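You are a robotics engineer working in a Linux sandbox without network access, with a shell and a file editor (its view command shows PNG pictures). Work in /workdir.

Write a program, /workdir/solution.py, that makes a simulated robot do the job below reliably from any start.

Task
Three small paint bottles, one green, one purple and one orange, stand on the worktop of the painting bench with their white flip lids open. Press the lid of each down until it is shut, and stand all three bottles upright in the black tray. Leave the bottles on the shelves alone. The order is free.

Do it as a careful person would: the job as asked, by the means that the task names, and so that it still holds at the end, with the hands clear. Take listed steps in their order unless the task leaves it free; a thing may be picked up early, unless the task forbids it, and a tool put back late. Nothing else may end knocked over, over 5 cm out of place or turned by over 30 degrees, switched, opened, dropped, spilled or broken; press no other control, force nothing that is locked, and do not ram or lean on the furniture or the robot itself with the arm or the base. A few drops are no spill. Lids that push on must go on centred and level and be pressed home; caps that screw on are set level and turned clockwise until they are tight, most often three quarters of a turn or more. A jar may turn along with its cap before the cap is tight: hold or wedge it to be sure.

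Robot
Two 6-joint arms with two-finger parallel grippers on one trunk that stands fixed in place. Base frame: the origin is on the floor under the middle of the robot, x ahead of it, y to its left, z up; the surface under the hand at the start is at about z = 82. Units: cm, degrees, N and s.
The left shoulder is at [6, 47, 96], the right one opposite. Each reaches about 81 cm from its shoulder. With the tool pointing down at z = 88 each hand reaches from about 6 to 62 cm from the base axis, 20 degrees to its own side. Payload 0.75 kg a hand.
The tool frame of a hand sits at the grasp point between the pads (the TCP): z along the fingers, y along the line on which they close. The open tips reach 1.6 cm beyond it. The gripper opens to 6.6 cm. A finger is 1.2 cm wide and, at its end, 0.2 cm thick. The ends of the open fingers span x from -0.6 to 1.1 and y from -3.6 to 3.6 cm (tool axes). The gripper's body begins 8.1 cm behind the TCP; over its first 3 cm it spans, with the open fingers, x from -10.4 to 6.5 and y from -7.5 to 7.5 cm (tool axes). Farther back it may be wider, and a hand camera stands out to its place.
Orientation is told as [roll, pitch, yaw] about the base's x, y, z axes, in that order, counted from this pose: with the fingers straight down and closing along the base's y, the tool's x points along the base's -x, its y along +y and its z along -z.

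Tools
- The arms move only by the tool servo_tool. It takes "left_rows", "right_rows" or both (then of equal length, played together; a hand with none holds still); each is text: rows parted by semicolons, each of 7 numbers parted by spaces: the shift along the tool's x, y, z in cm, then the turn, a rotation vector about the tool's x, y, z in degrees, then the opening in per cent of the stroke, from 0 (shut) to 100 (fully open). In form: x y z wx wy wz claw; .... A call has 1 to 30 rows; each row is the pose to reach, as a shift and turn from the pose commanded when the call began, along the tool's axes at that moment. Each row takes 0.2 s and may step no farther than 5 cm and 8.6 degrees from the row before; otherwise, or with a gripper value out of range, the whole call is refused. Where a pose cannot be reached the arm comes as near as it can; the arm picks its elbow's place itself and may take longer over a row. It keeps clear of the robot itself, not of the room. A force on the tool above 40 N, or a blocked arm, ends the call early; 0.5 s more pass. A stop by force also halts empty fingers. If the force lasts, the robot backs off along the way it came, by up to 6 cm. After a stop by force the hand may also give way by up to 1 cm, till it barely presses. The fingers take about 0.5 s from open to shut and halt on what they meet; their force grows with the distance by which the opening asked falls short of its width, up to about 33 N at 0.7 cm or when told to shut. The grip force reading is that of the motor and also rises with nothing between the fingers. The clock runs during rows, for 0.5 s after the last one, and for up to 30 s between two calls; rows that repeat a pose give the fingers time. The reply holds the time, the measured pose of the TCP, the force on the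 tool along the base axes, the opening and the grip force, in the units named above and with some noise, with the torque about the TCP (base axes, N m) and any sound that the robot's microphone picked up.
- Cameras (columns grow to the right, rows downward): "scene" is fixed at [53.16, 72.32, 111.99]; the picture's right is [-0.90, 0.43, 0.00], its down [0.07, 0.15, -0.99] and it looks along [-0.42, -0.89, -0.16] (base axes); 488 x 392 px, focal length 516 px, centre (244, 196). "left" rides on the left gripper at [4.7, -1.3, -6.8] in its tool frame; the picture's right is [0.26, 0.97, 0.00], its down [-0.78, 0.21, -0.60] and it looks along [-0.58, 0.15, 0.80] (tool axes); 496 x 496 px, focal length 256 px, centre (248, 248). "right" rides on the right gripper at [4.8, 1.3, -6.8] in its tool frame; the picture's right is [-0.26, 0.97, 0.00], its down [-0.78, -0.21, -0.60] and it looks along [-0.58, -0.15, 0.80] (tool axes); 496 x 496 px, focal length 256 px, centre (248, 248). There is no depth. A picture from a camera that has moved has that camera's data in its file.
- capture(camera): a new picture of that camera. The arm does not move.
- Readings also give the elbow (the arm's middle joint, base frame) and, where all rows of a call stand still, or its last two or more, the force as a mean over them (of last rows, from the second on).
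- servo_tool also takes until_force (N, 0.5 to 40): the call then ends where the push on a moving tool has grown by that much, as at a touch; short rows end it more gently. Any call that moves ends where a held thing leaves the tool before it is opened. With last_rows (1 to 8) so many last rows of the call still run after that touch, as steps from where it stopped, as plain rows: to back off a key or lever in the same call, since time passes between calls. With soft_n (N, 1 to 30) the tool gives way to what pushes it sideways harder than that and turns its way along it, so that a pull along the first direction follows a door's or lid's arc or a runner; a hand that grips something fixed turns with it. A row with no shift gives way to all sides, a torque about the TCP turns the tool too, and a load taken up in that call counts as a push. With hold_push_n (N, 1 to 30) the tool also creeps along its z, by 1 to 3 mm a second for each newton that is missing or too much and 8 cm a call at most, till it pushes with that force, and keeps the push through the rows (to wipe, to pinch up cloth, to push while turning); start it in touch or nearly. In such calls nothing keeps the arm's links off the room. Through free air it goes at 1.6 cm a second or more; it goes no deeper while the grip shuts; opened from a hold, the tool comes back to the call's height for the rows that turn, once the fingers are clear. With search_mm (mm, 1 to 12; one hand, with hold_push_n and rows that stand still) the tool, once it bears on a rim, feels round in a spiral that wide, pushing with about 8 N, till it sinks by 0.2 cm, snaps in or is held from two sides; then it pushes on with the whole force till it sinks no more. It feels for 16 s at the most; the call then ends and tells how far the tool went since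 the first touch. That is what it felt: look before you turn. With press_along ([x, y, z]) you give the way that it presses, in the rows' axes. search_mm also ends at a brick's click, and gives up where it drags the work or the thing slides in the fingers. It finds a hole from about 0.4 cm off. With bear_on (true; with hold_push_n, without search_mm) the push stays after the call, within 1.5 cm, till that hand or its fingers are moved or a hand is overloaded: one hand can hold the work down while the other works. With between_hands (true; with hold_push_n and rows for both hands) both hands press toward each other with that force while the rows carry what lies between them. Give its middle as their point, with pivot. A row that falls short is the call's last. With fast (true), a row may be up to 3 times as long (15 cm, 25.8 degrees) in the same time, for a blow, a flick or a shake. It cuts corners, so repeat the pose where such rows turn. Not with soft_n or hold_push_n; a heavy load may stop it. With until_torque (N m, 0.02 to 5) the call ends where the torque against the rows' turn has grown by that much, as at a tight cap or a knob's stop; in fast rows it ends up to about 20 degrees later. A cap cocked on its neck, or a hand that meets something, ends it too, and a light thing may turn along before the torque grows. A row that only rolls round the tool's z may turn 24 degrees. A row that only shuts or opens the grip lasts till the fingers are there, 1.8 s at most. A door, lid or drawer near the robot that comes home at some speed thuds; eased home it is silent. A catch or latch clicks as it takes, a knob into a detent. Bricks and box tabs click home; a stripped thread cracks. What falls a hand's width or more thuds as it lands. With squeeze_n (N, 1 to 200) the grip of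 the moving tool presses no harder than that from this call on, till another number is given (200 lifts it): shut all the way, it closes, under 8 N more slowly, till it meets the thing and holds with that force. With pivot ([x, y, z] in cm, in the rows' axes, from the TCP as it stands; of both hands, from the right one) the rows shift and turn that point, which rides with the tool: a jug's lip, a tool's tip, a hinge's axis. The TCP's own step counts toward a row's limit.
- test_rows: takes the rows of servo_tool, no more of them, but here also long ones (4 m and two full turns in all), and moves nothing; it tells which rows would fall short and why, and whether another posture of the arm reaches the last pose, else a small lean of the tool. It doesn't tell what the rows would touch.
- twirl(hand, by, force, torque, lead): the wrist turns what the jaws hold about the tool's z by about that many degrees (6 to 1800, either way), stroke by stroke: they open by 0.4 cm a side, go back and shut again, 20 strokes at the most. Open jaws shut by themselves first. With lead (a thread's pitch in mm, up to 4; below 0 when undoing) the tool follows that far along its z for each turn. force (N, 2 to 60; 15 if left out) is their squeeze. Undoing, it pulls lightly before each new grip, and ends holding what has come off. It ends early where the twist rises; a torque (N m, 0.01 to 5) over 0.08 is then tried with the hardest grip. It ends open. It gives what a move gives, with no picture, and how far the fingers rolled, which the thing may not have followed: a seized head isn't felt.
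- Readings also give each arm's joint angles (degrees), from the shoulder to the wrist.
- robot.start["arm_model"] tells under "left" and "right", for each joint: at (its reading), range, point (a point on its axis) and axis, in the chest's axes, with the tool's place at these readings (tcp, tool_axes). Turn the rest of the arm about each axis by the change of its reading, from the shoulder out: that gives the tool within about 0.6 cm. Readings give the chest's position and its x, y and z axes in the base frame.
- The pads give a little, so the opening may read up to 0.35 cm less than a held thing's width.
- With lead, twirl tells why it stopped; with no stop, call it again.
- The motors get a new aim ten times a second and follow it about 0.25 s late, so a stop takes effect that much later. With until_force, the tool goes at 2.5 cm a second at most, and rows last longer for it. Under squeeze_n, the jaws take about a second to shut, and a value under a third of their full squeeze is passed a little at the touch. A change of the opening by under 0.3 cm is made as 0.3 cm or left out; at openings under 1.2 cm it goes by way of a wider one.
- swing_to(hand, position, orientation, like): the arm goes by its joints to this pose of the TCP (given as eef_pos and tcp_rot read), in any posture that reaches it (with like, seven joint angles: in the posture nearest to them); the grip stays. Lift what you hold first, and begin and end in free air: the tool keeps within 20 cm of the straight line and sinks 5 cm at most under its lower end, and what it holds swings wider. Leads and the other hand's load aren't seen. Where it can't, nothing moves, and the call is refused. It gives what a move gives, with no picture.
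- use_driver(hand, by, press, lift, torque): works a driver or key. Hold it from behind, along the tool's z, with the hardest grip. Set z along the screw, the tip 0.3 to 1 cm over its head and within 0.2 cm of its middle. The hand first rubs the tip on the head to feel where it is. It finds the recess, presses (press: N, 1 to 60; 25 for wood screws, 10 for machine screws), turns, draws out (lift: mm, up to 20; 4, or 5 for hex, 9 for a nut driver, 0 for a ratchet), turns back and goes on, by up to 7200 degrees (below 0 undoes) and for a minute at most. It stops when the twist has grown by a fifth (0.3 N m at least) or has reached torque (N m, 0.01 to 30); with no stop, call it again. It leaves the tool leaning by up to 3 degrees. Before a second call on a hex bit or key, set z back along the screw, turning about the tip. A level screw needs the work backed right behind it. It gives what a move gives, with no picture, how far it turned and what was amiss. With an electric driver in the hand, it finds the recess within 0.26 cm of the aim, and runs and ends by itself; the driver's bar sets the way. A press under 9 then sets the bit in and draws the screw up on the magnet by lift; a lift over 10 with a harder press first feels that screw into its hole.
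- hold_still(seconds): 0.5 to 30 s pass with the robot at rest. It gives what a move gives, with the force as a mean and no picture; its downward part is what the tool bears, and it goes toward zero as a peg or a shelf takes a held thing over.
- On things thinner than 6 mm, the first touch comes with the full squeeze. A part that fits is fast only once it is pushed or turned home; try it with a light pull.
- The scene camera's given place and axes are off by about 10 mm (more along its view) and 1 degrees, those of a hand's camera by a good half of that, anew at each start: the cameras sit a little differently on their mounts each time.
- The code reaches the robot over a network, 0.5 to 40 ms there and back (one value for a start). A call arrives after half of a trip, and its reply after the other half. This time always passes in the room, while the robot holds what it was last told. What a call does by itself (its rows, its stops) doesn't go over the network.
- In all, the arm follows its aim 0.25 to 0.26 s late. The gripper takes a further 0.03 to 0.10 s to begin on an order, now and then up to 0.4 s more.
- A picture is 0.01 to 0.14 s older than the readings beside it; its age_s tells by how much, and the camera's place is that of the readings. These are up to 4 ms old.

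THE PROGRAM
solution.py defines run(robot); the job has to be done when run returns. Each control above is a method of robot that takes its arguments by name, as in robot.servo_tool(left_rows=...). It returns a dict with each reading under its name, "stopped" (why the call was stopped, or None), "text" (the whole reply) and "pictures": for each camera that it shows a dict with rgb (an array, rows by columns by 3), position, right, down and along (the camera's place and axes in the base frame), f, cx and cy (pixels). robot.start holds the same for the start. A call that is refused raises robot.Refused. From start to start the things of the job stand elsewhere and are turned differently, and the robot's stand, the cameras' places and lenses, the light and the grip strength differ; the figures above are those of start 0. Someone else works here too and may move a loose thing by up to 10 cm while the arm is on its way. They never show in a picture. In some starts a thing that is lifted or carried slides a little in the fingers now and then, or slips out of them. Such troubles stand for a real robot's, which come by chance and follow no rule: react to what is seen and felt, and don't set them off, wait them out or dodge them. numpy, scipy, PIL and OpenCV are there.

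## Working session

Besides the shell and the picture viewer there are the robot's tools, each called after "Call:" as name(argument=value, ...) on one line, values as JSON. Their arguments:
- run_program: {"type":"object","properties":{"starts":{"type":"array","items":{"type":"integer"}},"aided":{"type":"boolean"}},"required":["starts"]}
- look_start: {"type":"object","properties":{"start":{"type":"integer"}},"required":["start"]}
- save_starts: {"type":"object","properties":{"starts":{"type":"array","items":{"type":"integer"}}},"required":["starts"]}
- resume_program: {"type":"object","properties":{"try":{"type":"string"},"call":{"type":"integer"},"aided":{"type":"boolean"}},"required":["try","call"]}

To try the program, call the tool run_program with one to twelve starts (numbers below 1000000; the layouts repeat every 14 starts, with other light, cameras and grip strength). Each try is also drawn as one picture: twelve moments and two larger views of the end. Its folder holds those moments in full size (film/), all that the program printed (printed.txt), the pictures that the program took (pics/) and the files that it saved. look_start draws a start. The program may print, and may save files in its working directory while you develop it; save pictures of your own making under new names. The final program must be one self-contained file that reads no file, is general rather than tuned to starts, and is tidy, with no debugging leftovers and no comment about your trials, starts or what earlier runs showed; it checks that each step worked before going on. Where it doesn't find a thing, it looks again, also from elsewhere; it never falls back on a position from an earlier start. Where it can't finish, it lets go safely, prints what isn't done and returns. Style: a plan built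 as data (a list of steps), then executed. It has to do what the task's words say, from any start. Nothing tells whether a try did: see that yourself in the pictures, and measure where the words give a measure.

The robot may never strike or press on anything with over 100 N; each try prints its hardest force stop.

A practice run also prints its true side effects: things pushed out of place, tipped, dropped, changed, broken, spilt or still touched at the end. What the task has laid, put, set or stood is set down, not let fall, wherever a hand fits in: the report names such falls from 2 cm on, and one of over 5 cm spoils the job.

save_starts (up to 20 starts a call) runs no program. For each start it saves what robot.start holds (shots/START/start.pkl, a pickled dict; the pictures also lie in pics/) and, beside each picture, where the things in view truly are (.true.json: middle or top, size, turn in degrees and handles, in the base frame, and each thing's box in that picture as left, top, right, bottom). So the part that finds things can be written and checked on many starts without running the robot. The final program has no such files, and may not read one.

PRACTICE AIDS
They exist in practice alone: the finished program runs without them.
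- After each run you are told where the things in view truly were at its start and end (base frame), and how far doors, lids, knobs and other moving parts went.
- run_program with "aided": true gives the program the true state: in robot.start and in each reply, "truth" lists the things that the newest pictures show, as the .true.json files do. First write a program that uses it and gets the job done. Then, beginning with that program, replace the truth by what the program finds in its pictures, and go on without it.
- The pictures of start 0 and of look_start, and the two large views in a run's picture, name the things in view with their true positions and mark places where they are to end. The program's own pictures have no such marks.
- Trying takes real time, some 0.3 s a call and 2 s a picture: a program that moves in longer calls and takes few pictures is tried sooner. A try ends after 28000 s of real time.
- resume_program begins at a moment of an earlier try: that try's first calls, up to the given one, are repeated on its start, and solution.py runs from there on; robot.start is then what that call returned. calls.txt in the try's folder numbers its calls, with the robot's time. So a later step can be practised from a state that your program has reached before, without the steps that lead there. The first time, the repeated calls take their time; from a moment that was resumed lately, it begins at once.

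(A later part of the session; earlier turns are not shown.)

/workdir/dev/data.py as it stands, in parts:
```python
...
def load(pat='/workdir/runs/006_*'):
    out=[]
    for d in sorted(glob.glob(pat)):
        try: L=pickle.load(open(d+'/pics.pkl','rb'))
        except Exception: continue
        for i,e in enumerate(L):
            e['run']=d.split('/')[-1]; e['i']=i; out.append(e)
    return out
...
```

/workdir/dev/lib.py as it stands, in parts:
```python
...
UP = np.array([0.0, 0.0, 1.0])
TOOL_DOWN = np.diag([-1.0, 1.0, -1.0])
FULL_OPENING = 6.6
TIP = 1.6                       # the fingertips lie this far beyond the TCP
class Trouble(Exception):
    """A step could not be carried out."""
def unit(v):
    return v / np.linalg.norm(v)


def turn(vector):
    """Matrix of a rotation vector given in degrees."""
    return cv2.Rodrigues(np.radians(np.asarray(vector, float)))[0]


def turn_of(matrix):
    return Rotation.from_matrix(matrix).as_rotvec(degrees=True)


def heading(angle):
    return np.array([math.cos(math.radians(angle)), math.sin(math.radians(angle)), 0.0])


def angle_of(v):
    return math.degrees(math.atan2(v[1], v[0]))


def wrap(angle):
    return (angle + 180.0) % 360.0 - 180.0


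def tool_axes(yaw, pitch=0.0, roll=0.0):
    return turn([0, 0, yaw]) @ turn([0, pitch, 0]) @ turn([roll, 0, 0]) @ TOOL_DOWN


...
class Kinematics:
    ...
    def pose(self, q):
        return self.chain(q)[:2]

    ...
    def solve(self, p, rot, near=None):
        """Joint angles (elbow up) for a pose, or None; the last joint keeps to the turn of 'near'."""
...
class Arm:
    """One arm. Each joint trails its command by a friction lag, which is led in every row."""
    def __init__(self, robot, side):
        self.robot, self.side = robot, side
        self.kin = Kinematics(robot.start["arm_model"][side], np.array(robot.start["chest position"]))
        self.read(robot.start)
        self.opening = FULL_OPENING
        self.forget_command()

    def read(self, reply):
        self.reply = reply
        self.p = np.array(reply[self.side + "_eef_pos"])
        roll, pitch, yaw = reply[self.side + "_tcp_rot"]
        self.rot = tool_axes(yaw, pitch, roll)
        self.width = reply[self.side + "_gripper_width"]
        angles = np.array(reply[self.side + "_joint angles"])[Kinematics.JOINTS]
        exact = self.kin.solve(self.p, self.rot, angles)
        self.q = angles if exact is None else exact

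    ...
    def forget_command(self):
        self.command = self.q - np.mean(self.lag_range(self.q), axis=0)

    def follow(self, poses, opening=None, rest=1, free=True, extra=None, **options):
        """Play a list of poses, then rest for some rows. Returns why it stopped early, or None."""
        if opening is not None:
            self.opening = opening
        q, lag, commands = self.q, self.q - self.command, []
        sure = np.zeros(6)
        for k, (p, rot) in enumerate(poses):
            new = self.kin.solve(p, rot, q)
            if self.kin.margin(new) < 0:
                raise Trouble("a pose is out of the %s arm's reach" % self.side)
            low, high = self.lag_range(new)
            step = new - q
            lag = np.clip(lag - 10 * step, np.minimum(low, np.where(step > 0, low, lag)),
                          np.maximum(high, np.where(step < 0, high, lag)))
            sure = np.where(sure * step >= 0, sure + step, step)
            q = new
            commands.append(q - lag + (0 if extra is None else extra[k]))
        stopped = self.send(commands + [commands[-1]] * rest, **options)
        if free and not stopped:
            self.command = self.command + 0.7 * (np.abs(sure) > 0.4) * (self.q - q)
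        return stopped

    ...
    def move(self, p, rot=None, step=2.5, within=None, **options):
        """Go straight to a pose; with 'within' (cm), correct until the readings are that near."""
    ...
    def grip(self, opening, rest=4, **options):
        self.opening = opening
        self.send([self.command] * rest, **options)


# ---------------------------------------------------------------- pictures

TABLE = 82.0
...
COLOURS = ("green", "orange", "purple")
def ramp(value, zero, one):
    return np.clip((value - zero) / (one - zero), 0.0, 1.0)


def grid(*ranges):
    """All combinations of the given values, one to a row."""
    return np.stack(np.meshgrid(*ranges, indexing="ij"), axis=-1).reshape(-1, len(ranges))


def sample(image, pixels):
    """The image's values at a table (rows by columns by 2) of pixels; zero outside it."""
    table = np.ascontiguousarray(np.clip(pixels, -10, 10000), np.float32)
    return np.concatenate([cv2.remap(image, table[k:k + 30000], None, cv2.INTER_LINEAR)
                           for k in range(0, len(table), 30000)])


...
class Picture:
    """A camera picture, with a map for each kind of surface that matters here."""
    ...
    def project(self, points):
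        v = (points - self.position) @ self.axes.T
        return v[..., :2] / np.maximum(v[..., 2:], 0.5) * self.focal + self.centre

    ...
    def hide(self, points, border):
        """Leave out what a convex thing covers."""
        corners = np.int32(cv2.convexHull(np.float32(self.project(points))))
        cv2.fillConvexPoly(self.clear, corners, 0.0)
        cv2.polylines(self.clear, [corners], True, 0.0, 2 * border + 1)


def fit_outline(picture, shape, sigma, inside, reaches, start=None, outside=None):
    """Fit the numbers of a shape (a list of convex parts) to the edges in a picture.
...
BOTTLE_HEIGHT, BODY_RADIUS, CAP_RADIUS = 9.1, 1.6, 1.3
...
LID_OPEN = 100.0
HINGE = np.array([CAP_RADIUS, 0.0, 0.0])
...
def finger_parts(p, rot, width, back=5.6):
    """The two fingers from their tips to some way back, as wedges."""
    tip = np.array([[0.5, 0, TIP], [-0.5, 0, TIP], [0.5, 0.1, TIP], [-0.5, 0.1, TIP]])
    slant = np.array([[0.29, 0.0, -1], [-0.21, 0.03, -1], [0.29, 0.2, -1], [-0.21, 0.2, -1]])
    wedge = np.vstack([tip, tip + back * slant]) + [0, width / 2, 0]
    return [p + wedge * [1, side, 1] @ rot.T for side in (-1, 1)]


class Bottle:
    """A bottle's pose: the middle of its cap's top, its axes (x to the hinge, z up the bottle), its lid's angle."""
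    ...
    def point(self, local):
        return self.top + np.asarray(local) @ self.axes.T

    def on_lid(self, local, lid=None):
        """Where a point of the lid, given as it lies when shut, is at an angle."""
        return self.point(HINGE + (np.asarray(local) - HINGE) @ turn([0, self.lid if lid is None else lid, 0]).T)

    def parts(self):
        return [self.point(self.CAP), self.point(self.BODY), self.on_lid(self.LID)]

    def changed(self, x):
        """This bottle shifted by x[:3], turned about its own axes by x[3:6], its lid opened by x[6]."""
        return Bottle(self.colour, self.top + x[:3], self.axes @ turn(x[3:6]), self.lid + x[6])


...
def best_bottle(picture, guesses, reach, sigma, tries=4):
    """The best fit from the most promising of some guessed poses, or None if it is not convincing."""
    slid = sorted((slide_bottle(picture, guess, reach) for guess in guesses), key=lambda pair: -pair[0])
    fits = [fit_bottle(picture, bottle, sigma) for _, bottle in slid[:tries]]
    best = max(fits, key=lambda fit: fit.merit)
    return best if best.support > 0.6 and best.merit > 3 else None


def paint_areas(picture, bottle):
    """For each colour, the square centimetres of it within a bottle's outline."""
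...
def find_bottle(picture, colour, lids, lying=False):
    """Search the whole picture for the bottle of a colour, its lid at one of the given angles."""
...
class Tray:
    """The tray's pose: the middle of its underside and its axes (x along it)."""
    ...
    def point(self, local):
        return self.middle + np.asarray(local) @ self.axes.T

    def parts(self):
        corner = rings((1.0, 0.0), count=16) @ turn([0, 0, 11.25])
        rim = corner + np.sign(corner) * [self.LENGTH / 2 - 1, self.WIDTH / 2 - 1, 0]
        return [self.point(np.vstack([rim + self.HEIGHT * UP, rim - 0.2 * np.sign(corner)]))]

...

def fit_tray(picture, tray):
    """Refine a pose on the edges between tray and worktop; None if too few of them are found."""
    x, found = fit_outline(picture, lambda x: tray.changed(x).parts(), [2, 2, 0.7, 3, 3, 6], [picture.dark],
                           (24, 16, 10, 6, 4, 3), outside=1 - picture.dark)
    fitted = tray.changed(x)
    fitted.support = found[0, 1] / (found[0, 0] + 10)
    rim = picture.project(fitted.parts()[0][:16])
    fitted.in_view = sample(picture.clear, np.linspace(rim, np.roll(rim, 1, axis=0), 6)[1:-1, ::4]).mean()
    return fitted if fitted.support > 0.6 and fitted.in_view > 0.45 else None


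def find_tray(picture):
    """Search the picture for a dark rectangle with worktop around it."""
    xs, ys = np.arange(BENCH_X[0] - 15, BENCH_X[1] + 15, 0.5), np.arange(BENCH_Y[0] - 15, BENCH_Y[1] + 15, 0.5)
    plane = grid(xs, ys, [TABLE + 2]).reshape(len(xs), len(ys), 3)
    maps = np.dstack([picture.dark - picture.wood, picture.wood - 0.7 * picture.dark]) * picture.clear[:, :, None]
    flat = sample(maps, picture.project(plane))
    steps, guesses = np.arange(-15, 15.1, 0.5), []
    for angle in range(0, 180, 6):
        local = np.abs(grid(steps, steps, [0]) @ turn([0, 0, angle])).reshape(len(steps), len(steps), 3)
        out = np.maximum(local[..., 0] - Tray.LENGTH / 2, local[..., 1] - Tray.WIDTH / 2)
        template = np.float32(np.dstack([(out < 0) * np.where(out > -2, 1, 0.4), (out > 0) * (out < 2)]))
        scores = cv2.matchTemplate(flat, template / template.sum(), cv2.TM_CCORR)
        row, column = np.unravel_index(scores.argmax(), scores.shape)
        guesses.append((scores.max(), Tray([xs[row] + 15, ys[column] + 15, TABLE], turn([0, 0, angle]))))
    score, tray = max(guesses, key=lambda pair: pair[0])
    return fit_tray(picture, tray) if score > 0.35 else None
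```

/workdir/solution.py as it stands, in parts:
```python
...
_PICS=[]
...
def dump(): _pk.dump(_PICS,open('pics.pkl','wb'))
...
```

```bash
cd /workdir/dev; python3 - <<'E'
s=open('core.py').read()
s=s.replace('''        self.robot, self.side = robot, side
''','''        self.robot, self.side, self.clicks = robot, side, 0
''')
s=s.replace('''        self.reply = reply
''','''        self.reply = reply
        self.clicks += "click" in reply.get("text", "")
''')
open('core.py','w').write(s)
s=open('models.py').read()
s=s.replace('''    def changed(self, x):
        """This bottle''','''    def spheres(self):
        """Middles of spheres as wide as the bottle that fill it and its lid."""
        return np.vstack([self.point(grid([0], [0], np.arange(-8.0, -0.4, 1.5))), self.on_lid([0, 0, 0.4])])

    def stands(self):
        return self.axes[2, 2] > 0.93

    def upright(self):
        """A standing bottle only seems to lean, by as much as the hand is off its reading."""
        return Bottle(self.colour, self.top, turn([0, 0, angle_of(self.axes[:, 0])]), self.lid)

    def changed(self, x):
        """This bottle''')
s=s.replace('''    def changed(self, x):
        return Tray(''','''    def holds(self, points, margin=0.0):
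        local = np.abs((points - self.middle) @ self.axes)
        return (local[..., 0] < self.LENGTH / 2 + margin) & (local[..., 1] < self.WIDTH / 2 + margin)

    def upright(self):
        return Tray([*self.middle[:2], TABLE], turn([0, 0, angle_of(self.axes[:, 0])]))

    def changed(self, x):
        return Tray(''')
s=s.replace('''    rim = picture.project(fitted.parts()[0][:16])
    fitted.in_view = sample(picture.clear, np.linspace(rim, np.roll(rim, 1, axis=0), 6)[1:-1, ::4]).mean()
    return fitted if fitted.support > 0.6 and fitted.in_view > 0.45 else None
''','''    corners = fitted.parts()[0][1:16:4]
    in_view = sample(picture.clear, picture.project(np.linspace(corners, np.roll(corners, 1, axis=0), 12))).mean()
    return fitted if fitted.support > 0.6 and in_view >= needed else None
''').replace('''def fit_tray(picture, tray):
    """Refine a pose on the edges between tray and worktop; None if too few of them are found."""''','''def fit_tray(picture, tray, needed):
    """Refine a pose on the rim's edges; None if they are not found or less than 'needed' of the rim is in view."""''').replace("fit_tray(picture, tray) if","fit_tray(picture, tray, 0.7) if")
open('models.py','w').write(s)
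E
cat > task.py <<'E'


# ---------------------------------------------------------------- the hands

TRAVEL_HEIGHT = 96.5            # a travelling hand stays above this, clear of all that stands on the bench
HAND_BOXES = np.array([[[-10.4, -7.5, -30.0], [6.5, 7.5, -8.1]], [[2.7, -3.3, -8.1], [6.7, 3.3, -5.8]]])
HAND_CORNERS = np.vstack([grid(box[:, 0], box[:, 1], box[1:, 2]) for box in HAND_BOXES])


def box_distance(points, boxes):
    outside = np.maximum(boxes[:, None, 0] - points, points - boxes[:, None, 1]).clip(min=0)
    return np.linalg.norm(outside, axis=2).min()


class Hand(Arm):
    """An arm with its camera."""

    def __init__(self, robot, side):
        super().__init__(robot, side)
        shot = robot.start["pictures"][side]
        self.camera = self.rot.T @ (np.array(shot["position"]) - self.p)
        self.sight = self.rot.T @ unit(np.array(shot["along"]) - 0.5 * np.array(shot["down"]))
        self.correction = np.zeros(6)
        self.rest = np.array([30.0, 45.0 * np.sign(self.kin.shoulder[1]), 110.0])

    def shot(self):
        return self.robot.capture(camera=self.side)["pictures"][self.side]

    def picture(self):
        picture = Picture(self.shot(), self.correction)
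        for finger in finger_parts(self.p, self.rot, self.width, back=7.5):
            picture.hide(finger, 3)
        return picture

    def calibrate(self, pictures):
        """Find how the camera sits from where the open fingers show. Returns whether they were found."""
        picture = pictures[-1]
        picture.tone = np.max([other.tone for other in pictures], axis=0)
        dark = ramp(picture.tone[:, :, 0], math.log(125), math.log(100))
        fingers = finger_parts(self.p, self.rot, self.width)
        picture.clear[:] = 0
        for finger in fingers:
            cv2.circle(picture.clear, np.int32(picture.project(finger[0])), 120, 1.0, -1)

        def shape(x):
            return [picture.position + ((finger - picture.position) @ picture.axes.T - x[:3]) @ turn(x[3:]).T @ picture.axes
                    for finger in fingers]

        fits = [fit_outline(picture, shape, [0.4, 0.4, 1.0, 0.5, 0.5, 0.5], [dark, dark], (40, 25, 12, 6, 3, 3),
                            start=[0, 0, depth, 0, 0, 0]) for depth in (-1.5, 0.0, 1.5)]
        self.correction, found = max(fits, key=lambda fit: fit[1][:, 1].sum())
        return (found[:, 1] > 0.8 * found[:, 0] + 1).all()

    def reaches(self, p, rot, margin=3.0):
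        return self.kin.margin(self.kin.solve(p, rot)) > margin

    def bearing(self, p):
        return angle_of(p - self.kin.shoulder)

    def distance(self, p):
        return np.linalg.norm((p - self.kin.shoulder)[:2])

    def raised(self, p, rot):
        """The pose lifted to travel height, and drawn in as far as that takes."""
        lowest = p[2] + min((HAND_CORNERS @ rot[2]).min(), TIP * rot[2, 2] - 3.6 * abs(rot[2, 1]))
        p = p + UP * max(0.0, TRAVEL_HEIGHT - lowest)
        for back in np.arange(0.0, 10.0, 0.5):
            if self.reaches(p - back * heading(self.bearing(p)), rot, 0.5):
                return p - back * heading(self.bearing(p)), rot
        return p, rot

    def travel(self, p, rot, **options):
        """Go to a pose over the tops of everything."""
        first, last = self.raised(self.p, self.rot), self.raised(p, rot)
        a, b = self.kin.solve(*first, self.q), self.kin.solve(*last)
        if self.kin.margin(a) < 0 or self.kin.margin(b) < 0:
            raise Trouble("a pose is out of the %s arm's reach" % self.side)
        count = 1 + int(max(np.linalg.norm(last[0] - first[0]) / 3.0, np.abs(b - a).max() / 7.0))
        poses = [self.raised(*self.kin.pose(q)) for q in np.linspace(a, b, count + 1)]
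        poses += [(point, rot) for point in np.linspace(last[0], p, 2 + int(np.linalg.norm(last[0] - p) / 1.5))[1:]]
        self.expect(self.follow(poses, **options))

    def go(self, p, rot=None, **options):
        self.expect(self.move(p, rot, **options))

    def expect(self, stopped):
        if stopped:
            raise Trouble("the %s arm was stopped: %s" % (self.side, stopped))

    def back_out(self, distance):
        """Draw the fingers straight back, as far of the way as the arm can."""
        for way in np.arange(distance, 0.0, -1.0):
            if self.reaches(self.p - way * self.rot[:, 2], self.rot, 0.5):
                return self.go(self.p - way * self.rot[:, 2], step=1.2)

    def park(self):
        if np.linalg.norm(self.p - self.rest) > 3:
            self.travel(self.rest, tool_axes(0), opening=FULL_OPENING)

    def view(self, target, distance, slant, swing=0.0):
        """Put the camera where the target shows above the fingers, seen at a slant from the vertical."""
        for more in range(0, 45, 5):
            rot = tool_axes(self.bearing(target) + swing, 10.0 - slant - more)
            p, _ = self.raised(target - rot @ (distance * self.sight + self.camera), rot)
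            if self.reaches(p, rot):
                return self.travel(p, rot, opening=FULL_OPENING)
        raise Trouble("the %s camera cannot be brought to bear" % self.side)


# ---------------------------------------------------------------- the job

SURVEY = [(38, 22), (38, -24), (36, 0), (49, 22), (49, -26), (38, 42), (38, -44), (50, 0), (52, 42), (52, -44),
          (27, 20), (27, -20), (27, 0)]
LID_ANGLES = (0.0, 30.0, 45.0, 60.0, 80.0, LID_OPEN, 125.0)
LID_SHUT, LID_PRESSABLE, LID_FOLDED = 12.0, 56.0, 42.0
PINCH_OPENING, GRASP_OPENING = 4.8, 5.2
GRASP_DEPTH = 3.2               # the TCP takes the bottle this far under the cap's top
CARRY_HEIGHT = TABLE + 4.2      # of the bottle's foot: just over the tray's rim
GROUND = grid(np.arange(10.0, 76.0), np.arange(-70.0, 71.0), [TABLE]).reshape(66, 141, 3)


class Job:
    """What is known about the bench, and the steps of the work."""

    def __init__(self, robot):
        self.hands = [Hand(robot, "left"), Hand(robot, "right")]
        self.bottles, self.tray = {}, None
        self.pressed, self.placed = set(), set()
        self.bare = np.zeros(GROUND.shape[:2], np.float32)
        self.free = np.zeros_like(self.bare)

    # ------------------------------------------------------------ looking

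    def take(self, hand):
        """Make room for a hand by parking the other."""
        for other in self.hands:
            if other is not hand:
                other.park()
        return hand

    def hands_for(self, p):
        return sorted(self.hands, key=lambda hand: hand.distance(p))

    def look(self, hand):
        """Take a picture, and add what it shows of bare worktop to the map of free room."""
        picture = hand.picture()
        near = np.linalg.norm(GROUND - picture.position, axis=2) < 55
        self.bare = np.maximum(self.bare, near * sample(picture.wood * picture.clear, picture.project(GROUND)))
        for bottle in self.bottles.values():
            self.bare[np.linalg.norm((GROUND - bottle.top)[..., :2], axis=2) < 3.5] = 1
        known = self.bare if self.tray is None else np.maximum(self.bare, self.tray.holds(GROUND, 2.0))
        self.free = cv2.distanceTransform(np.uint8(cv2.blur(known, (3, 3)) > 0.45), cv2.DIST_L2, 5)
        return picture

    def free_room(self, points):
        """How far the worktop is bare around some points (rows by columns by 3)."""
        return sample(self.free, (points - GROUND[0, 0])[..., 1::-1])

    def note(self, picture, colours):
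        """Search a picture for standing bottles and the tray. Returns the names of what it shows."""
        seen = set()
        for colour in colours:
            bottle = find_bottle(picture, colour, (0.0, 45.0, LID_OPEN))
            if bottle and np.linalg.norm(bottle.top - picture.position) < 45:
                self.bottles[colour] = bottle.upright()
                seen.add(colour)
        tray = find_tray(picture)
        if tray:
            self.tray = tray.upright()
            seen.add("tray")
        return seen

    def search(self, names, near=None):
        """Look over the bench, from one place after another, until all these things were seen."""
        missing = set(names)
        spots = [np.array([x, y, TABLE + 4]) for x, y in SURVEY]
        if near is not None:
            spots = sorted(spots + [np.array([*near[:2], TABLE + 4])], key=lambda spot: np.linalg.norm(spot - near))
        for spot in spots:
            hand = self.take(self.hands_for(spot)[0])
            hand.view(spot, 34.0, 35.0)
            missing -= self.note(self.look(hand), COLOURS)
            if not missing:
                return
        raise Trouble("not found: " + ", ".join(sorted(missing)))

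    def track(self, picture, colour, reach, lids=None, swing=12):
        """Find a standing bottle again near where it was; None if it is not there."""
        old = self.bottles[colour]
        guesses = [Bottle(colour, old.top, old.axes @ turn([0, 0, angle]), lid) for lid in lids or [old.lid]
                   for angle in (np.arange(-swing, swing + 1, 12) if lid > LID_SHUT else [0])]
        new = best_bottle(picture, guesses, reach, [1, 1, 0.8, 3.5, 3.5, 12, 8], tries=6)
        if new is None or not new.stands():
            return None
        areas = paint_areas(picture, new)
        if max(areas.values()) > 2 * areas[colour] + 1:
            return None
        self.bottles[colour] = new.upright()
        return self.bottles[colour]

    def inspect(self, colour):
        """Look closely at a bottle, searching for it if need be."""
        for swing in (0, 35, -35):
            if colour in self.bottles:
                top = self.bottles[colour].top
                hand = self.take(self.hands_for(top)[0])
                hand.view(top - 1.5 * UP, 17.0, 28.0, swing)
                picture = self.look(hand)
                self.note(picture, COLOURS)
                bottle = self.track(picture, colour, 3.0, LID_ANGLES, 180)
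                if bottle and np.linalg.norm(bottle.top - top) < 4:
                    return bottle
                if bottle:
                    continue
            self.search([colour], near=self.bottles.pop(colour).top if colour in self.bottles else None)
        raise Trouble("the %s bottle could not be made out" % colour)

    def aim(self, hand, colour, pose_for, gaps, opening, lids=None):
        """Close in on a pose at a bottle, along the fingers, looking again at each of the gaps left."""
        p, rot = pose_for(self.bottles[colour])
        self.take(hand).travel(p - gaps[0] * rot[:, 2], rot, opening=opening)
        for gap in gaps:
            for _ in range(3):
                old, picture = self.bottles[colour], self.look(hand)
                if gap == gaps[0]:
                    self.note(picture, [other for other in COLOURS if other != colour])
                new = self.track(picture, colour, 3.0 if gap == gaps[0] else 1.5, lids)
                if new is None:
                    raise Trouble("the %s bottle is not where it was" % colour)
                if abs(new.lid - old.lid) > 20:
                    raise Trouble("the %s bottle's lid is not as it was" % colour)
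                p, rot = pose_for(new)
                off = np.linalg.norm(np.cross(p - hand.p, rot[:, 2]))
                if off < 0.7:
                    break
                hand.go(p - gap * rot[:, 2], rot, step=1.2)
            if self.cost(hand, [(p, rot)], colour, opening, slack=0.5) == math.inf:
                raise Trouble("there is no room for the hand at the %s bottle" % colour)
            left = gaps[gaps.index(gap) + 1] if gap != gaps[-1] else 0.0
            hand.go(p - left * rot[:, 2], rot, step=1.0, within=0.15)
        return new

    # ------------------------------------------------------------ planning

    def cost(self, hand, poses, colour, opening, slack=0.0, carried=False):
        """How awkward the worst of some poses at a bottle is; infinite if one is out of reach or touches something."""
        half = opening / 2
        boxes = np.vstack([HAND_BOXES, [[[-1.2, -half - 0.8, -2.0], [1.5, half + 0.8, TIP]],
                                        [[-2.4, -half - 2.0, -8.1], [3.2, half + 2.0, -2.0]]]])
        worst, q = 0.0, None
        for p, rot in poses:
            q = hand.kin.solve(p, rot, q)
            margin = hand.kin.margin(q)
            if margin < 4 - 6 * slack:
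                return math.inf
            corners = p + HAND_CORNERS @ rot.T
            gap = min([corners[:, 2].min() - TABLE - 2.0]
                      + [box_distance((bottle.spheres() - p) @ rot, HAND_BOXES if name == colour else boxes) - BODY_RADIUS
                         for name, bottle in self.bottles.items() if not (carried and name == colour)])
            if gap < 0.7 - slack:
                return math.inf
            clutter = ramp(self.free_room(corners[None])[0], 3.0, 0.0) * ramp(corners[:, 0], 25.0, 30.0)
            low = ramp(corners[:, 2], 95.0, 88.0) * (0.2 + clutter)
            worst = max(worst, 15 * ramp(margin, 14.0, 4.0) + 25 * ramp(gap, 2.0, 0.5) + 40 * low.max())
        return worst

    @staticmethod
    def pinch_pose(bottle, flip, lean, roll):
        """Fingers on both sides of the lid; the hand leans toward the hinge and rolls in the lid's plane."""
        normal = bottle.axes @ turn([0, bottle.lid, 0]) @ UP
        rot = turn(roll * normal) @ bottle.axes @ turn([0, lean, 0]) @ turn([0, 0, flip]) @ TOOL_DOWN
        return bottle.on_lid([0, 0, 0.4]) - 1.0 * rot[:, 2], rot

    @staticmethod
    def folded(bottle, p, rot, angle):
        hinge, swing = bottle.point(HINGE), turn(-angle * bottle.axes[:, 1])
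        return hinge + swing @ (p - hinge), swing @ rot

    def plan_fold(self, bottle):
        """The best way to swing the lid forward: the hand, its pinch and the angle of the stroke."""
        needed, options = min(bottle.lid - LID_FOLDED, 65.0), []
        for hand in self.hands:
            for pinch in grid([0, 180], np.arange(-30, 51, 5), [0, -15, 15, -30, 30]):
                p, rot = self.pinch_pose(bottle, *pinch)
                if not hand.reaches(p, rot):
                    continue
                for stroke in {needed, min(needed, 42.0), min(needed, 30.0), min(needed, 20.0)}:
                    bias = (abs(pinch[1] - stroke / 2) / 2 + abs(pinch[2]) + pinch[0] / 60 + 2 * (needed - stroke)
                            + hand.distance(p) / 2)
                    options.append((bias, hand, pinch, stroke, p, rot))
        best = (math.inf,)
        for bias, hand, pinch, stroke, p, rot in sorted(options, key=lambda option: option[0]):
            if bias >= best[0]:
                break
            arc = [self.folded(bottle, p, rot, angle) for angle in np.linspace(0, stroke, 4)]
            poses = [(p - 6.5 * rot[:, 2], rot)] + arc + [(arc[-1][0] - 3 * arc[-1][1][:, 2], arc[-1][1])]
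            total = bias + self.cost(hand, poses, bottle.colour, PINCH_OPENING)
            if total < best[0]:
                best = total, hand, pinch, stroke
        if best[0] == math.inf:
            raise Trouble("no hand can get at the %s bottle's lid" % bottle.colour)
        return best[1:]

    @staticmethod
    def press_pose(bottle, rot, lid):
        """The shut fingers' tip on the lid's top, near its front."""
        normal = bottle.axes @ turn([0, lid, 0]) @ UP
        tip = bottle.on_lid([-0.55, 0, 0.8], lid) + normal * (np.abs(normal @ rot) @ [0.5, 0.15, 0])
        return tip - TIP * rot[:, 2], rot

    def plan_press(self, bottle):
        best = (math.inf,)
        for lean, swing in grid([0, 10, 20, 30, 40, 50], np.arange(-180, 180, 15)):
            for hand in self.hands:
                rot = tool_axes(hand.bearing(bottle.top) + swing, -lean)
                bias = lean + abs(swing) / 15 + 12 * abs(rot[:, 1] @ bottle.axes[:, 1]) + hand.distance(bottle.top) / 2
                if bias < best[0]:
                    first, last = self.press_pose(bottle, rot, bottle.lid), self.press_pose(bottle, rot, 0.0)
                    poses = [(first[0] - 6 * rot[:, 2], rot), first, (last[0] - 2 * UP, rot)]
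                    total = bias + self.cost(hand, poses, bottle.colour, 0.0)
                    if total < best[0]:
                        best = total, hand, rot
        if best[0] == math.inf:
            raise Trouble("no hand can press the %s bottle's lid" % bottle.colour)
        return best[1:]

    def best_yaw(self, hand, colour, p, lean, carried):
        """The cheapest turn of a leaning hand that comes to, or leaves, a bottle at this place."""
        best = (math.inf, None)
        for swing in sorted(np.arange(-120, 121, 15), key=abs):
            if abs(swing) / 10 < best[0]:
                rot = tool_axes(hand.bearing(p) + swing, -lean)
                poses = [(p - 8 * rot[:, 2], rot), (p - 4 * rot[:, 2], rot), (p - 0.5 * UP, rot), (p + 4.5 * UP, rot)]
                total = abs(swing) / 10 + self.cost(hand, poses, colour, GRASP_OPENING, carried=carried)
                if total < best[0]:
                    best = total, rot
        return best

    def tray_spots(self, hand, colour):
        """Free spots in the tray, the best first: room is kept on the near side for bottles still to come."""
        others = [bottle for name, bottle in self.bottles.items() if name != colour]
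        waiting = [other for other in others if not self.tray.holds(other.top)]
        own = sum(self.hands_for(other.top)[0] is hand for other in waiting)

        def is_free(spot):
            return all(np.linalg.norm((spot - other.top)[:2]) > 5.0 for other in others)

        row = sorted((self.tray.point([x, 0, Tray.FLOOR]) for x in (-6.3, 0, 6.3)), key=hand.distance)
        row = [spot for spot in row if is_free(spot)] or row
        wanted = row[min(own, len(row) - 1)]
        spots = self.tray.point(grid(np.linspace(-6.3, 6.3, 5), [-2.8, 0, 2.8], [Tray.FLOOR]))
        return sorted(((5 * np.linalg.norm(spot - wanted), spot) for spot in spots if is_free(spot)), key=lambda pair: pair[0])

    def plan_carry(self, bottle):
        """The hand, and its turn at the grasp, with which a bottle can go into the tray."""
        best = (math.inf,)
        for lean in range(10, 56, 5):
            for hand in self.hands:
                if lean >= best[0]:
                    break
                cost, rot = self.best_yaw(hand, bottle.colour, bottle.top - GRASP_DEPTH * UP, lean, False)
                for bias, spot in self.tray_spots(hand, bottle.colour):
                    if lean + cost + bias < best[0]:
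                        p = spot + (BOTTLE_HEIGHT - GRASP_DEPTH) * UP
                        total = lean + cost + bias + self.best_yaw(hand, bottle.colour, p, lean, True)[0]
                        if total < best[0]:
                            best = total, hand, rot, lean
        if best[0] == math.inf:
            raise Trouble("no hand can take the %s bottle to the tray" % bottle.colour)
        return best[1:]

    def plan_drop(self, hand, colour, lean):
        """The spot in the tray for the held bottle and the hand's turn there."""
        best = (math.inf,)
        for bias, spot in self.tray_spots(hand, colour):
            if bias < best[0]:
                cost, rot = self.best_yaw(hand, colour, spot + (BOTTLE_HEIGHT - GRASP_DEPTH) * UP, lean, True)
                if bias + cost < best[0]:
                    best = bias + cost, spot, rot
        if best[0] == math.inf:
            raise Trouble("no spot in the tray can be reached")
        return best[1:]

    def route(self, hand, colour, p, rot):
        """Poses that take a held bottle to another place at its height, round other things."""
        vias = np.vstack([(hand.p + p) / 2, grid(np.arange(22.0, 60.0, 2), np.arange(-56.0, 57.0, 2), [p[2]])])
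        shares = np.linspace(0, 1, 16)[:, None]
        ways = np.concatenate([hand.p + shares * (vias - hand.p)[:, None], vias[:, None] + shares * (p - vias)[:, None]], axis=1)
        toll = 1 + 3 * ramp(self.free_room(ways), 5.0, 1.0)
        for name, other in self.bottles.items():
            if name != colour:
                gaps = np.linalg.norm(ways[:, :, None, :2] - other.spheres()[:, :2], axis=3).min(axis=2)
                toll += 8 * ramp(gaps, 6.5, 4.5) + 200 * ramp(gaps, 4.8, 3.8)
        lengths = np.linalg.norm(np.diff(ways, axis=1), axis=2)
        swing = turn_of(rot @ hand.rot.T)
        for k in np.argsort((lengths * toll[:, 1:]).sum(axis=1))[:150]:
            along = np.append(0, np.cumsum(lengths[k] + 1e-6))
            count = 2 + int(max(along[-1] / 1.5, np.linalg.norm(swing) / 5))
            eased = (1 - np.cos(np.linspace(0, math.pi, count + 1)[1:])) / 2
            poses = [(np.array([np.interp(share * along[-1], along, ways[k, :, axis]) for axis in range(3)]),
                      turn(share * swing) @ hand.rot) for share in eased]
            if self.cost(hand, poses, colour, 2 * BODY_RADIUS, slack=0.5, carried=True) < math.inf:
                return poses
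        raise Trouble("there is no way to carry the %s bottle" % colour)

    # ------------------------------------------------------------ handling

    def fold(self, bottle):
        """Swing the lid forward between the fingers: pushed from behind, it would tip the bottle over."""
        hand, pinch, stroke = self.plan_fold(bottle)
        bottle = self.aim(hand, bottle.colour, lambda seen: self.pinch_pose(seen, *pinch), (6.5, 2.0), PINCH_OPENING)
        hand.grip(0.0, squeeze_n=15)
        if 1.8 < hand.width < 3.0:
            arc = [self.folded(bottle, hand.p, hand.rot, angle) for angle in np.linspace(0, stroke, 2 + int(stroke / 3.5))[1:]]
            hand.expect(hand.follow([(p - min(0.3, 0.15 * (k + 1)) * UP, rot) for k, (p, rot) in enumerate(arc)], free=False))
            bottle.lid -= stroke
        hand.grip(PINCH_OPENING)
        hand.back_out(5.0)

    def press(self, bottle):
        """Press the lid down along its arc with the shut fingers until it clicks."""
        hand, rot = self.plan_press(bottle)

        def above(seen):
            return self.press_pose(seen, rot, seen.lid)[0] + 0.8 * UP, rot

        lids = [max(0.0, bottle.lid + change) for change in (-12, 0, 12)]
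        self.take(hand).travel(above(bottle)[0] - 3.0 * rot[:, 2], rot, opening=FULL_OPENING)
        bottle = self.track(self.look(hand), bottle.colour, 3.0, lids)
        if bottle is None or bottle.lid > LID_PRESSABLE + 4:
            raise Trouble("the lid is not ready to be pressed")
        hand.go(above(bottle)[0] - 2.0 * rot[:, 2], rot, opening=0.0, step=0.7, rest=4)
        hand.go(*above(bottle), step=0.7, within=0.15)
        clicks = hand.clicks
        arc = [self.press_pose(bottle, rot, lid) for lid in np.linspace(bottle.lid, 0.0, 2 + int(abs(bottle.lid) / 5))]
        hand.expect(hand.follow(arc + [(arc[-1][0] - 0.3 * UP, rot)], free=False))
        for depth in (0.7, 1.1, 1.5, 1.9):
            if hand.clicks > clicks or hand.p[2] - arc[-1][0][2] + depth > 1.7:
                break
            hand.expect(hand.follow([(arc[-1][0] - depth * UP, rot)], free=False))
        self.pressed.add(bottle.colour)
        bottle.lid = 0.0
        hand.forget_command()
        hand.go(hand.p + 3.0 * UP, step=0.8)

    def held(self, hand, picture, grasp):
        """The held bottle's pose, from how it was last seen in the tool's frame."""
        guess = Bottle(grasp.colour, hand.p + hand.rot @ grasp.top, hand.rot @ grasp.axes, grasp.lid)
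        return guess

    def carry(self, bottle):
        colour = bottle.colour
        hand, rot, lean = self.plan_carry(bottle)
        bottle = self.aim(hand, colour, lambda seen: (seen.top - GRASP_DEPTH * UP, rot), (8.0,), GRASP_OPENING)
        hand.grip(0.0, squeeze_n=20)
        if not 2.6 < hand.width < 3.6:
            raise Trouble("the %s bottle was missed" % colour)
        grasp = Bottle(colour, hand.rot.T @ (bottle.top - hand.p), hand.rot.T @ bottle.axes, bottle.lid)
        hand.go(hand.p + (CARRY_HEIGHT - TABLE) * UP, step=1.0)
        self.held(hand, self.look(hand), grasp)
        spot, rot = self.plan_drop(hand, colour, lean)
        hand.expect(hand.follow(self.route(hand, colour, np.array([*spot[:2], hand.p[2]]), rot)))
        picture = self.look(hand)
        self.held(hand, picture, grasp)
        fit_tray(picture, self.tray, 0.2)
        p = spot + (BOTTLE_HEIGHT - GRASP_DEPTH) * UP
        hand.go(p + 1.2 * UP, rot, step=1.0)
        hand.move(p - 0.8 * UP, rot, step=0.3, free=False, until_force=6)
        self.bottles[colour] = Bottle(colour, hand.p + hand.rot @ grasp.top, hand.rot @ grasp.axes, 0.0).upright()
        hand.grip(GRASP_OPENING)
        hand.back_out(8.0)

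    # ------------------------------------------------------------ the steps

    def calibrate_cameras(self):
        for hand in self.hands:
            hand.park()
        for hand in self.hands:
            pictures = []
            for yaw, pitch in ((0, 0), (-35, -12), (25, 10), (-60, 5)):
                hand.travel(hand.rest, tool_axes(yaw * np.sign(hand.rest[1]), pitch), opening=FULL_OPENING)
                pictures.append(Picture(hand.shot()))
                if len(pictures) > 1 and hand.calibrate(pictures):
                    break

    def find_things(self):
        self.search(set(COLOURS + ("tray",)) - set(self.bottles))

    def shut_lid(self, colour):
        for _ in range(6):
            bottle = self.inspect(colour)
            if bottle.lid < LID_SHUT and colour in self.pressed:
                return
            if bottle.lid > LID_PRESSABLE:
                self.fold(bottle)
            else:
                self.press(bottle)
        raise Trouble("the %s bottle's lid is not shut" % colour)

    def stand_in_tray(self, colour):
        for _ in range(3):
            bottle = self.inspect(colour)
            if self.tray.holds(bottle.top, -BODY_RADIUS):
                return
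            self.carry(bottle)
        raise Trouble("the %s bottle is not in the tray" % colour)

    def clear_hands(self):
        for hand in self.hands:
            hand.park()

    def recover(self):
        for hand in self.hands:
            if hand.p[2] < TRAVEL_HEIGHT:
                hand.grip(max(hand.opening, GRASP_OPENING))
                hand.back_out(6.0)


def run(robot):
    job = Job(robot)
    plan = [(job.calibrate_cameras,), (job.find_things,)]
    plan += [(job.shut_lid, colour) for colour in COLOURS]
    plan += [(job.stand_in_tray, colour) for colour in COLOURS]
    plan += [(job.clear_hands,)]
    for step, *arguments in plan:
        for attempt in range(3):
            try:
                step(*arguments)
                break
            except (Trouble, robot.Refused) as trouble:
                print("%s %s: %s" % (step.__name__, " ".join(arguments), trouble))
                job.recover()
E
cat > dbg.py <<'E'


import pickle as _pk, functools as _ft, time as _tm
np.set_printoptions(suppress=True,linewidth=200,precision=2)
_out=open('log.txt','w'); _PICS=[]; _S={'truth':None,'t':0,'n':0}
def log(*a):
    _out.write('%6.1f '%_S['t']+' '.join(str(np.round(x,2)) if isinstance(x,(np.ndarray,float,np.floating)) else str(x) for x in a)+'\n'); _out.flush()
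def _desc(v):
    if isinstance(v,Bottle): return '<%s %s h%.0f lid%.0f tilt%.0f%s>'%(v.colour,np.round(v.top,1),angle_of(v.axes[:,0]),v.lid,math.degrees(math.acos(min(1,v.axes[2,2]))),' s%.2f m%.0f'%(v.support,v.merit) if hasattr(v,'merit') else '')
    if isinstance(v,Tray): return '<tray %s %.0f s%.2f>'%(np.round(v.middle,1),angle_of(v.axes[:,0]),getattr(v,'support',0))
    if isinstance(v,Arm): return v.side
    if isinstance(v,Picture): return 'pic%d'%getattr(v,'n',-1)
    if isinstance(v,np.ndarray) and v.shape==(3,3): return 'R(yaw%.0f lean%.0f)'%(angle_of(-v[:,0]),math.degrees(math.acos(min(1,-v[2,2]))))
    if isinstance(v,(tuple,list)): return '('+' '.join(map(_desc,v[:5]))+')'
    if isinstance(v,(float,np.floating,np.ndarray)): return str(np.round(v,1))
    if callable(v) or isinstance(v,Job): return ''
    return str(v)
def _truth(p,rad=7):
    s=''
    for t in _S['truth'] or []:
        if ('lid' in t['name'] or 'bottle' in t['name']) and np.hypot(*(np.array(t['centre'][:2])-p[:2]))<rad and t['centre'][2]<105:
            s+=f" lid {t['now']}" if 'lid' in t['name'] else f" btl {t['centre']} tilt {t['tilt']} h {wrap(t['yaw']+90)}"
    return s
def _wrap(owner,name,enter=False):
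    get=owner.get if isinstance(owner,dict) else lambda n:getattr(owner,n,None)
    f=get(name)
    if f is None: return
    @_ft.wraps(f)
    def g(*a,**k):
        if enter: log('>>',name,*map(_desc,a))
        t=_tm.process_time()
        try: r=f(*a,**k)
        except Trouble as e: log('!!',name,e); raise
        pics=[x for x in a if isinstance(x,Picture)]
        if pics and isinstance(r,(Bottle,Tray)) and hasattr(pics[0],'n'): _PICS[pics[0].n]['fits'].append((name,r.parts()))
        if not enter and not (name.startswith('find_') and r is None): log('  ',name,*[_desc(x) for x in a if not isinstance(x,list)][:4],'->',_desc(r),'%.1fs'%(_tm.process_time()-t))
        return r
    if isinstance(owner,dict): owner[name]=g
    else: setattr(owner,name,g)
for _n in ('fold','press','carry','search','inspect','shut_lid','stand_in_tray','recover','set_up','stand_up','lay_round','set_aside','check','put_down'): _wrap(Job,_n,True)
for _n in ('plan_fold','plan_press','plan_carry','plan_drop','held','plan_stand_up'): _wrap(Job,_n)
for _n in ('best_bottle','fit_tray'): _wrap(globals(),_n)
_wrap(Hand,'calibrate')
_read=Arm.read
def _read2(self,reply):
    _read(self,reply); _S['t']=reply['time']; _S['truth']=reply.get('truth'); _S['n']+=1
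    heard=[l for l in reply.get('text','').split('\n') if 'heard' in l]
    if self.p[2]<99 or heard or reply.get('stopped'): log('      .',self.side[0],self.p,reply[self.side+'_tcp_rot'],'w',self.width,'f',reply[self.side+'_contact_force'],_truth(self.p),*heard,reply.get('stopped') or '')
Arm.read=_read2
_shot=Hand.shot
def _shot2(self):
    r=self.robot.capture(camera=self.side); pic=r['pictures'][self.side]
    _PICS.append(dict(side=self.side,pic=pic,p=self.p.copy(),rot=self.rot.copy(),width=self.width,q=self.q.copy(),truth=r.get('truth'),corr=self.correction.copy(),fits=[],t=_S['t']))
    return pic
Hand.shot=_shot2
_picture=Hand.picture
def _picture2(self):
    P=_picture(self); P.n=len(_PICS)-1; return P
Hand.picture=_picture2
_run=run
def run(robot):
    try: _run(robot)
    finally: _pk.dump(_PICS,open('pics.pkl','wb'))
E
cat > mk.sh <<'E'
#!/bin/bash
# lib.py for offline work; solution.py with (default) or without (arg: final) logging
cd /workdir/dev; cat core.py vision.py models.py task.py > lib.py
if [ "$1" = final ]; then cp lib.py ../solution.py; else cat lib.py dbg.py > ../solution.py; fi
E
./mk.sh; cat > t11.py <<'E'
from lib import *
import pickle,time
np.set_printoptions(suppress=True,linewidth=170,precision=1)
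L=pickle.load(open('/tmp/layouts.pkl','rb'))
class R: pass
for n in range(14):
    r=R(); r.start=pickle.load(open('/workdir/shots/%d/start.pkl'%n,'rb'))
    J=Job(r); J.free[:]=10
    bs=[t for t in L[n] if 'bottle' in t[0] and t[1][2]<88]; tr=[t for t in L[n] if 'tray' in t[0]][0]
    J.tray=Tray([*tr[1][:2],82],turn([0,0,tr[3]]))
    for c,t in zip(('green','purple','orange'),bs): J.bottles[c]=Bottle(c,[*t[1][:2],91.1],turn([0,0,t[3]+90]),100)
    s=''
    t0=time.time()
    for c in COLOURS:
        b=J.bottles[c]
        while b.lid>56:
            h,pinch,stroke=J.plan_fold(b); b.lid-=stroke; s+=' %s%s%.0f'%(h.side[0],pinch,stroke)
        h,rot=J.plan_press(b); s+=' P%.0f |'%math.degrees(math.acos(min(1,-rot[2,2]))); b.lid=0
    for c in COLOURS:
        b=J.bottles[c]; h,rot,lean=J.plan_carry(b); spot,rot2=J.plan_drop(h,c,lean)
        h.p,h.rot=b.top+UP,rot; P=J.route(h,c,np.array([*spot[:2],h.p[2]]),rot2)
        s+=' %s%d %s n%d'%(h.side[0],lean,((spot-J.tray.middle)@J.tray.axes)[:2],len(P)); b.top=spot+9.1*UP
    print(n,s,'%.1fs'%(time.time()-t0))
E
python3 t11.py
```

```text
0  l[ 0 15 15]58 P0 | l[ 0 30  0]58 P0 | r[ 0 30  0]58 P0 | l20 [0. 0.] n17 l10 [-6.3  0. ] n22 r10 [ 6.3 -0. ] n14 0.8s
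1  l[ 0 20  0]58 P0 | l[ 0 30  0]58 P0 | r[ 0 20  0]58 P0 | l10 [0. 0.] n26 l10 [ 6.3 -0. ] n20 r10 [-6.3  0. ] n8 0.7s
2  l[ 0 30  0]58 P0 | l[ 0 30  0]58 P0 | r[ 0 30  0]58 P0 | l10 [0. 0.] n21 l10 [6.3 0. ] n9 r10 [-6.3 -0. ] n22 0.7s
3  l[0 5 0]58 P0 | l[ 0 30  0]58 P0 | r[ 0 15  0]58 P0 | l30 [0. 0.] n16 l20 [ 6.3 -0. ] n25 r10 [-6.3  0. ] n16 1.1s
4  l[ 0 40  0]42 l[ 0 15  0]16 P0 | l[ 0 30  0]58 P0 | r[ 0 30  0]58 P0 | r20 [0. 0.] n16 l15 [-6.3 -2.8] n16 r10 [6.3 0. ] n19 1.3s
5  l[ 0 30  0]58 P0 | l[ 0 15  0]58 P0 | r[180  30   0]58 P0 | l10 [0. 0.] n31 l10 [6.3 0. ] n17 r10 [-6.3 -0. ] n10 0.5s
6  l[ 0 30  0]58 P0 | l[ 0 30  0]58 P0 | r[180  30   0]58 P0 | l25 [0. 0.] n27 l15 [ 6.3 -0. ] n11 r10 [-6.3  0. ] n17 1.0s
7  l[ 0 30  0]58 P0 | l[ 0 30  0]58 P0 | r[180  30   0]58 P0 | l10 [0. 0.] n21 l10 [-6.3  0. ] n15 r10 [ 6.3 -0. ] n13 0.7s
8  l[ 0 30  0]58 P0 | l[180  30   0]58 P0 | r[ 0 30  0]58 P0 | l10 [0. 0.] n14 l10 [6.3 0. ] n20 r10 [-6.3  0. ] n17 0.7s
9  l[ 0 15  0]58 P0 | l[ 0 30  0]58 P0 | r[ 0 30  0]58 P0 | l10 [0. 0.] n22 l10 [-6.3  0. ] n17 r10 [ 6.3 -0. ] n18 0.7s
10  l[180  30   0]58 P0 | l[ 0 30  0]58 P0 | r[ 0 30  0]58 P0 | l10 [0. 0.] n23 l10 [ 6.3 -0. ] n15 r10 [-6.3  0. ] n19 0.7s
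11  l[180  50  15]58 P0 | l[ 0 30  0]58 P0 | r[ 0 20  0]58 P0 | l10 [0. 0.] n15 l10 [-6.3 -0. ] n10 r10 [6.3 0. ] n10 0.7s
12  l[ 0 25  0]58 P0 | l[ 0 30  0]58 P0 | r[ 0 30  0]58 P0 | l20 [0. 0.] n26 l10 [-6.3  0. ] n20 r10 [ 6.3 -0. ] n18 1.0s
13  l[0 0 0]58 P0 | l[ 0 30  0]58 P0 | r[ 0 25  0]58 P0 | l10 [0. 0.] n20 l10 [6.3 0. ] n21 r10 [-6.3 -0. ] n7 0.6s
```

Call:
run_program(starts=[0,4], aided=true)

```text
start 0: the program ran to its end; ended at 344 s after 187 calls; force stops 0; side effects: none; picture: runs/007_start0/film.png
truly, at the start (base frame, cm): flip lid middle [39.6, 12.5, 92.4], turned to 100.0 degrees (shut 0.0, open 150.0); settled paint bottle middle [38.3, 13.9, 86.5], turned -138.0 degrees; block tray top [37.9, -8.9, 82.4], turned -90.0 degrees; flip lid middle [36.9, -31.5, 92.4], turned to 100.0 degrees (shut 0.0, open 150.0); settled paint bottle middle [36.9, -33.4, 86.5], turned 1.0 degrees; flip lid middle [34.3, 27.5, 92.4], turned to 100.0 degrees (shut 0.0, open 150.0); settled paint bottle middle [32.4, 27.7, 86.5], turned -96.0 degrees; soil block tray middle [37.9, -8.9, 83.2], turned -90.0 degrees; medium clay pot middle [59.5, -16.0, 87.3], turned 148.0 degrees; wide paint brush middle [53.8, 3.7, 83.1], turned 0.0 degrees; wide paint brush middle [56.5, 3.5, 83.1], turned 0.0 degrees; wide paint brush middle [59.2, 3.3, 83.1], turned 0.0 degrees; ceramic brush rest middle [58.0, 4.5, 82.3], turned -90.0 degrees; blue paint jar middle [57.0, 20.0, 84.6], turned -90.0 degrees; wide paint brush middle [61.9, 3.1, 83.1], turned 0.0 degrees; banded clay pot middle [61.0, -30.0, 87.3], turned -91.0 degrees
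truly, at the end (base frame, cm): flip lid middle [38.0, -7.8, 92.0], turned to -0.0 degrees (shut 0.0, open 150.0); settled paint bottle middle [38.0, -7.9, 86.9], turned -151.0 degrees; flip lid middle [38.5, -15.3, 92.0], turned to -0.0 degrees (shut 0.0, open 150.0); settled paint bottle middle [38.5, -15.2, 86.9], turned 38.0 degrees; flip lid middle [38.2, -1.4, 92.0], turned to -0.0 degrees (shut 0.0, open 150.0); settled paint bottle middle [38.2, -1.4, 86.9], turned -150.0 degrees; river pebble middle [57.0, -41.9, 83.1], turned 104.0 degrees; copper plant tag middle [55.5, -52.0, 82.1], turned -84.0 degrees; copper plant tag middle [55.5, -61.0, 82.1], turned -88.0 degrees; banded clay pot middle [61.0, -30.0, 87.3], turned -91.0 degrees; tags and pebbles drawer middle [43.4, -45.3, 69.7], slid to 0.0 (shut 0.0, open 33.0)
truly, parts that move: flip lid turns from 0 (shut) to 150 (open) degrees: 100 at the start, 100 to 100 on the way, 100 at the end; flip lid turns from 0 (shut) to 150 (open) degrees: 100 at the start, -0 to 100 on the way, -0 at the end; flip lid turns from 0 (shut) to 150 (open) degrees: 100 at the start, 100 to 100 on the way, 100 at the end; tags and pebbles drawer slides from 0 (shut) to 330 (open) mm: 0 at the start, 0 to 0 on the way, 0 at the end; markers drawer slides from 0 (shut) to 330 (open) mm: 0 at the start, 0 to 0 on the way, 0 at the end; flip lid turns from 0 (shut) to 150 (open) degrees: 101.2 at the start, 101.2 to 101.2 on the way, 101.2 at the end; flip lid turns from 0 (shut) to 150 (open) degrees: 44.4 at the start, -0 to 44.4 on the way, -0 at the end; banding wheel speed dial turns from 0 (shut) to 140 (open) degrees: 0 at the start, 0 to 0 on the way, 0 at the end
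shut_lid purple: the lid is not ready to be pressed
shut_lid purple: the lid is not ready to be pressed
shut_lid purple: the lid is not ready to be pressed
stand_in_tray orange: the left arm was stopped: stopped in row 6 (left hand): the held thing left the tool; the commanded pose is now the measured one

start 4: the program ran to its end; ended at 424 s after 207 calls; force stops 0; side effects: none; picture: runs/007_start4/film.png
truly, at the start (base frame, cm): flip lid middle [42.8, 7.8, 92.4], turned to 100.0 degrees (shut 0.0, open 150.0); settled paint bottle middle [43.3, 6.0, 86.5], turned 16.0 degrees; block tray top [35.8, -14.9, 82.4], turned -117.0 degrees; flip lid middle [50.1, -41.9, 92.4], turned to 100.0 degrees (shut 0.0, open 150.0); settled paint bottle middle [49.9, -40.0, 86.5], turned -173.0 degrees; flip lid middle [37.4, 15.4, 92.4], turned to 100.0 degrees (shut 0.0, open 150.0); settled paint bottle middle [36.9, 13.5, 86.5], turned -14.0 degrees; soil block tray middle [35.8, -14.9, 83.2], turned -117.0 degrees; medium clay pot middle [59.5, -21.0, 87.3], turned 147.0 degrees; wide paint brush middle [53.8, -1.3, 83.1], turned 0.0 degrees; banded clay pot middle [61.0, -35.0, 87.3], turned -91.0 degrees; wide paint brush middle [56.5, -1.5, 83.1], turned 0.0 degrees; wide paint brush middle [59.2, -1.7, 83.1], turned 0.0 degrees; ceramic brush rest middle [58.0, -0.5, 82.3], turned -90.0 degrees; blue paint jar middle [57.0, 15.0, 84.6], turned -90.0 degrees; wide paint brush middle [61.9, -1.9, 83.1], turned 0.0 degrees
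truly, at the end (base frame, cm): flip lid middle [43.5, 5.6, 91.6], turned to -0.0 degrees (shut 0.0, open 150.0); settled paint bottle middle [43.5, 5.7, 86.5], turned 16.0 degrees; block tray top [35.8, -14.9, 82.4], turned -117.0 degrees; settled paint bottle middle [33.2, -21.5, 86.9], turned -168.0 degrees; flip lid middle [35.7, -15.5, 92.0], turned to -0.0 degrees (shut 0.0, open 150.0); settled paint bottle middle [35.7, -15.5, 86.9], turned -35.0 degrees; river pebble middle [57.0, -46.9, 83.1], turned 104.0 degrees; copper plant tag middle [55.5, -57.0, 82.1], turned -84.0 degrees; banded clay pot middle [61.0, -35.0, 87.3], turned -91.0 degrees; red paint jar middle [57.0, 30.0, 84.6], turned -90.0 degrees; soil block tray middle [35.8, -14.9, 83.2], turned -117.0 degrees; tags and pebbles drawer middle [43.4, -50.3, 69.7], slid to 0.0 (shut 0.0, open 33.0); copper plant tag middle [55.5, -66.0, 82.1], turned -88.0 degrees; yellow paint jar middle [57.0, 22.5, 84.6], turned -90.0 degrees; medium clay pot middle [59.5, -21.0, 87.3], turned 147.0 degrees
truly, parts that move: flip lid turns from 0 (shut) to 150 (open) degrees: 100 at the start, 100 to 100 on the way, 100 at the end; flip lid turns from 0 (shut) to 150 (open) degrees: 100 at the start, 100 to 100 on the way, 100 at the end; flip lid turns from 0 (shut) to 150 (open) degrees: 100 at the start, 100 to 100 on the way, 100 at the end; tags and pebbles drawer slides from 0 (shut) to 330 (open) mm: 0 at the start, 0 to 0 on the way, 0 at the end; brushes drawer slides from 0 (shut) to 330 (open) mm: 0 at the start, 0 to 0 on the way, 0 at the end; dryer switch turns from 0 (shut) to 44 (open) degrees: -0 at the start, -0 to -0 on the way, -0 at the end; banding wheel speed dial turns from 0 (shut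) to 140 (open) degrees: 0 at the start, 0 to 0 on the way, 0 at the end; markers drawer slides from 0 (shut) to 330 (open) mm: 0 at the start, 0 to 0 on the way, 0 at the end
stand_in_tray green: the green bottle's lid is not as it was
stand_in_tray green: the green bottle's lid is not as it was
stand_in_tray green: the green bottle's lid is not as it was
stand_in_tray orange: the orange bottle's lid is not as it was
stand_in_tray orange: the orange bottle's lid is not as it was
stand_in_tray purple: the purple bottle is not where it was
```

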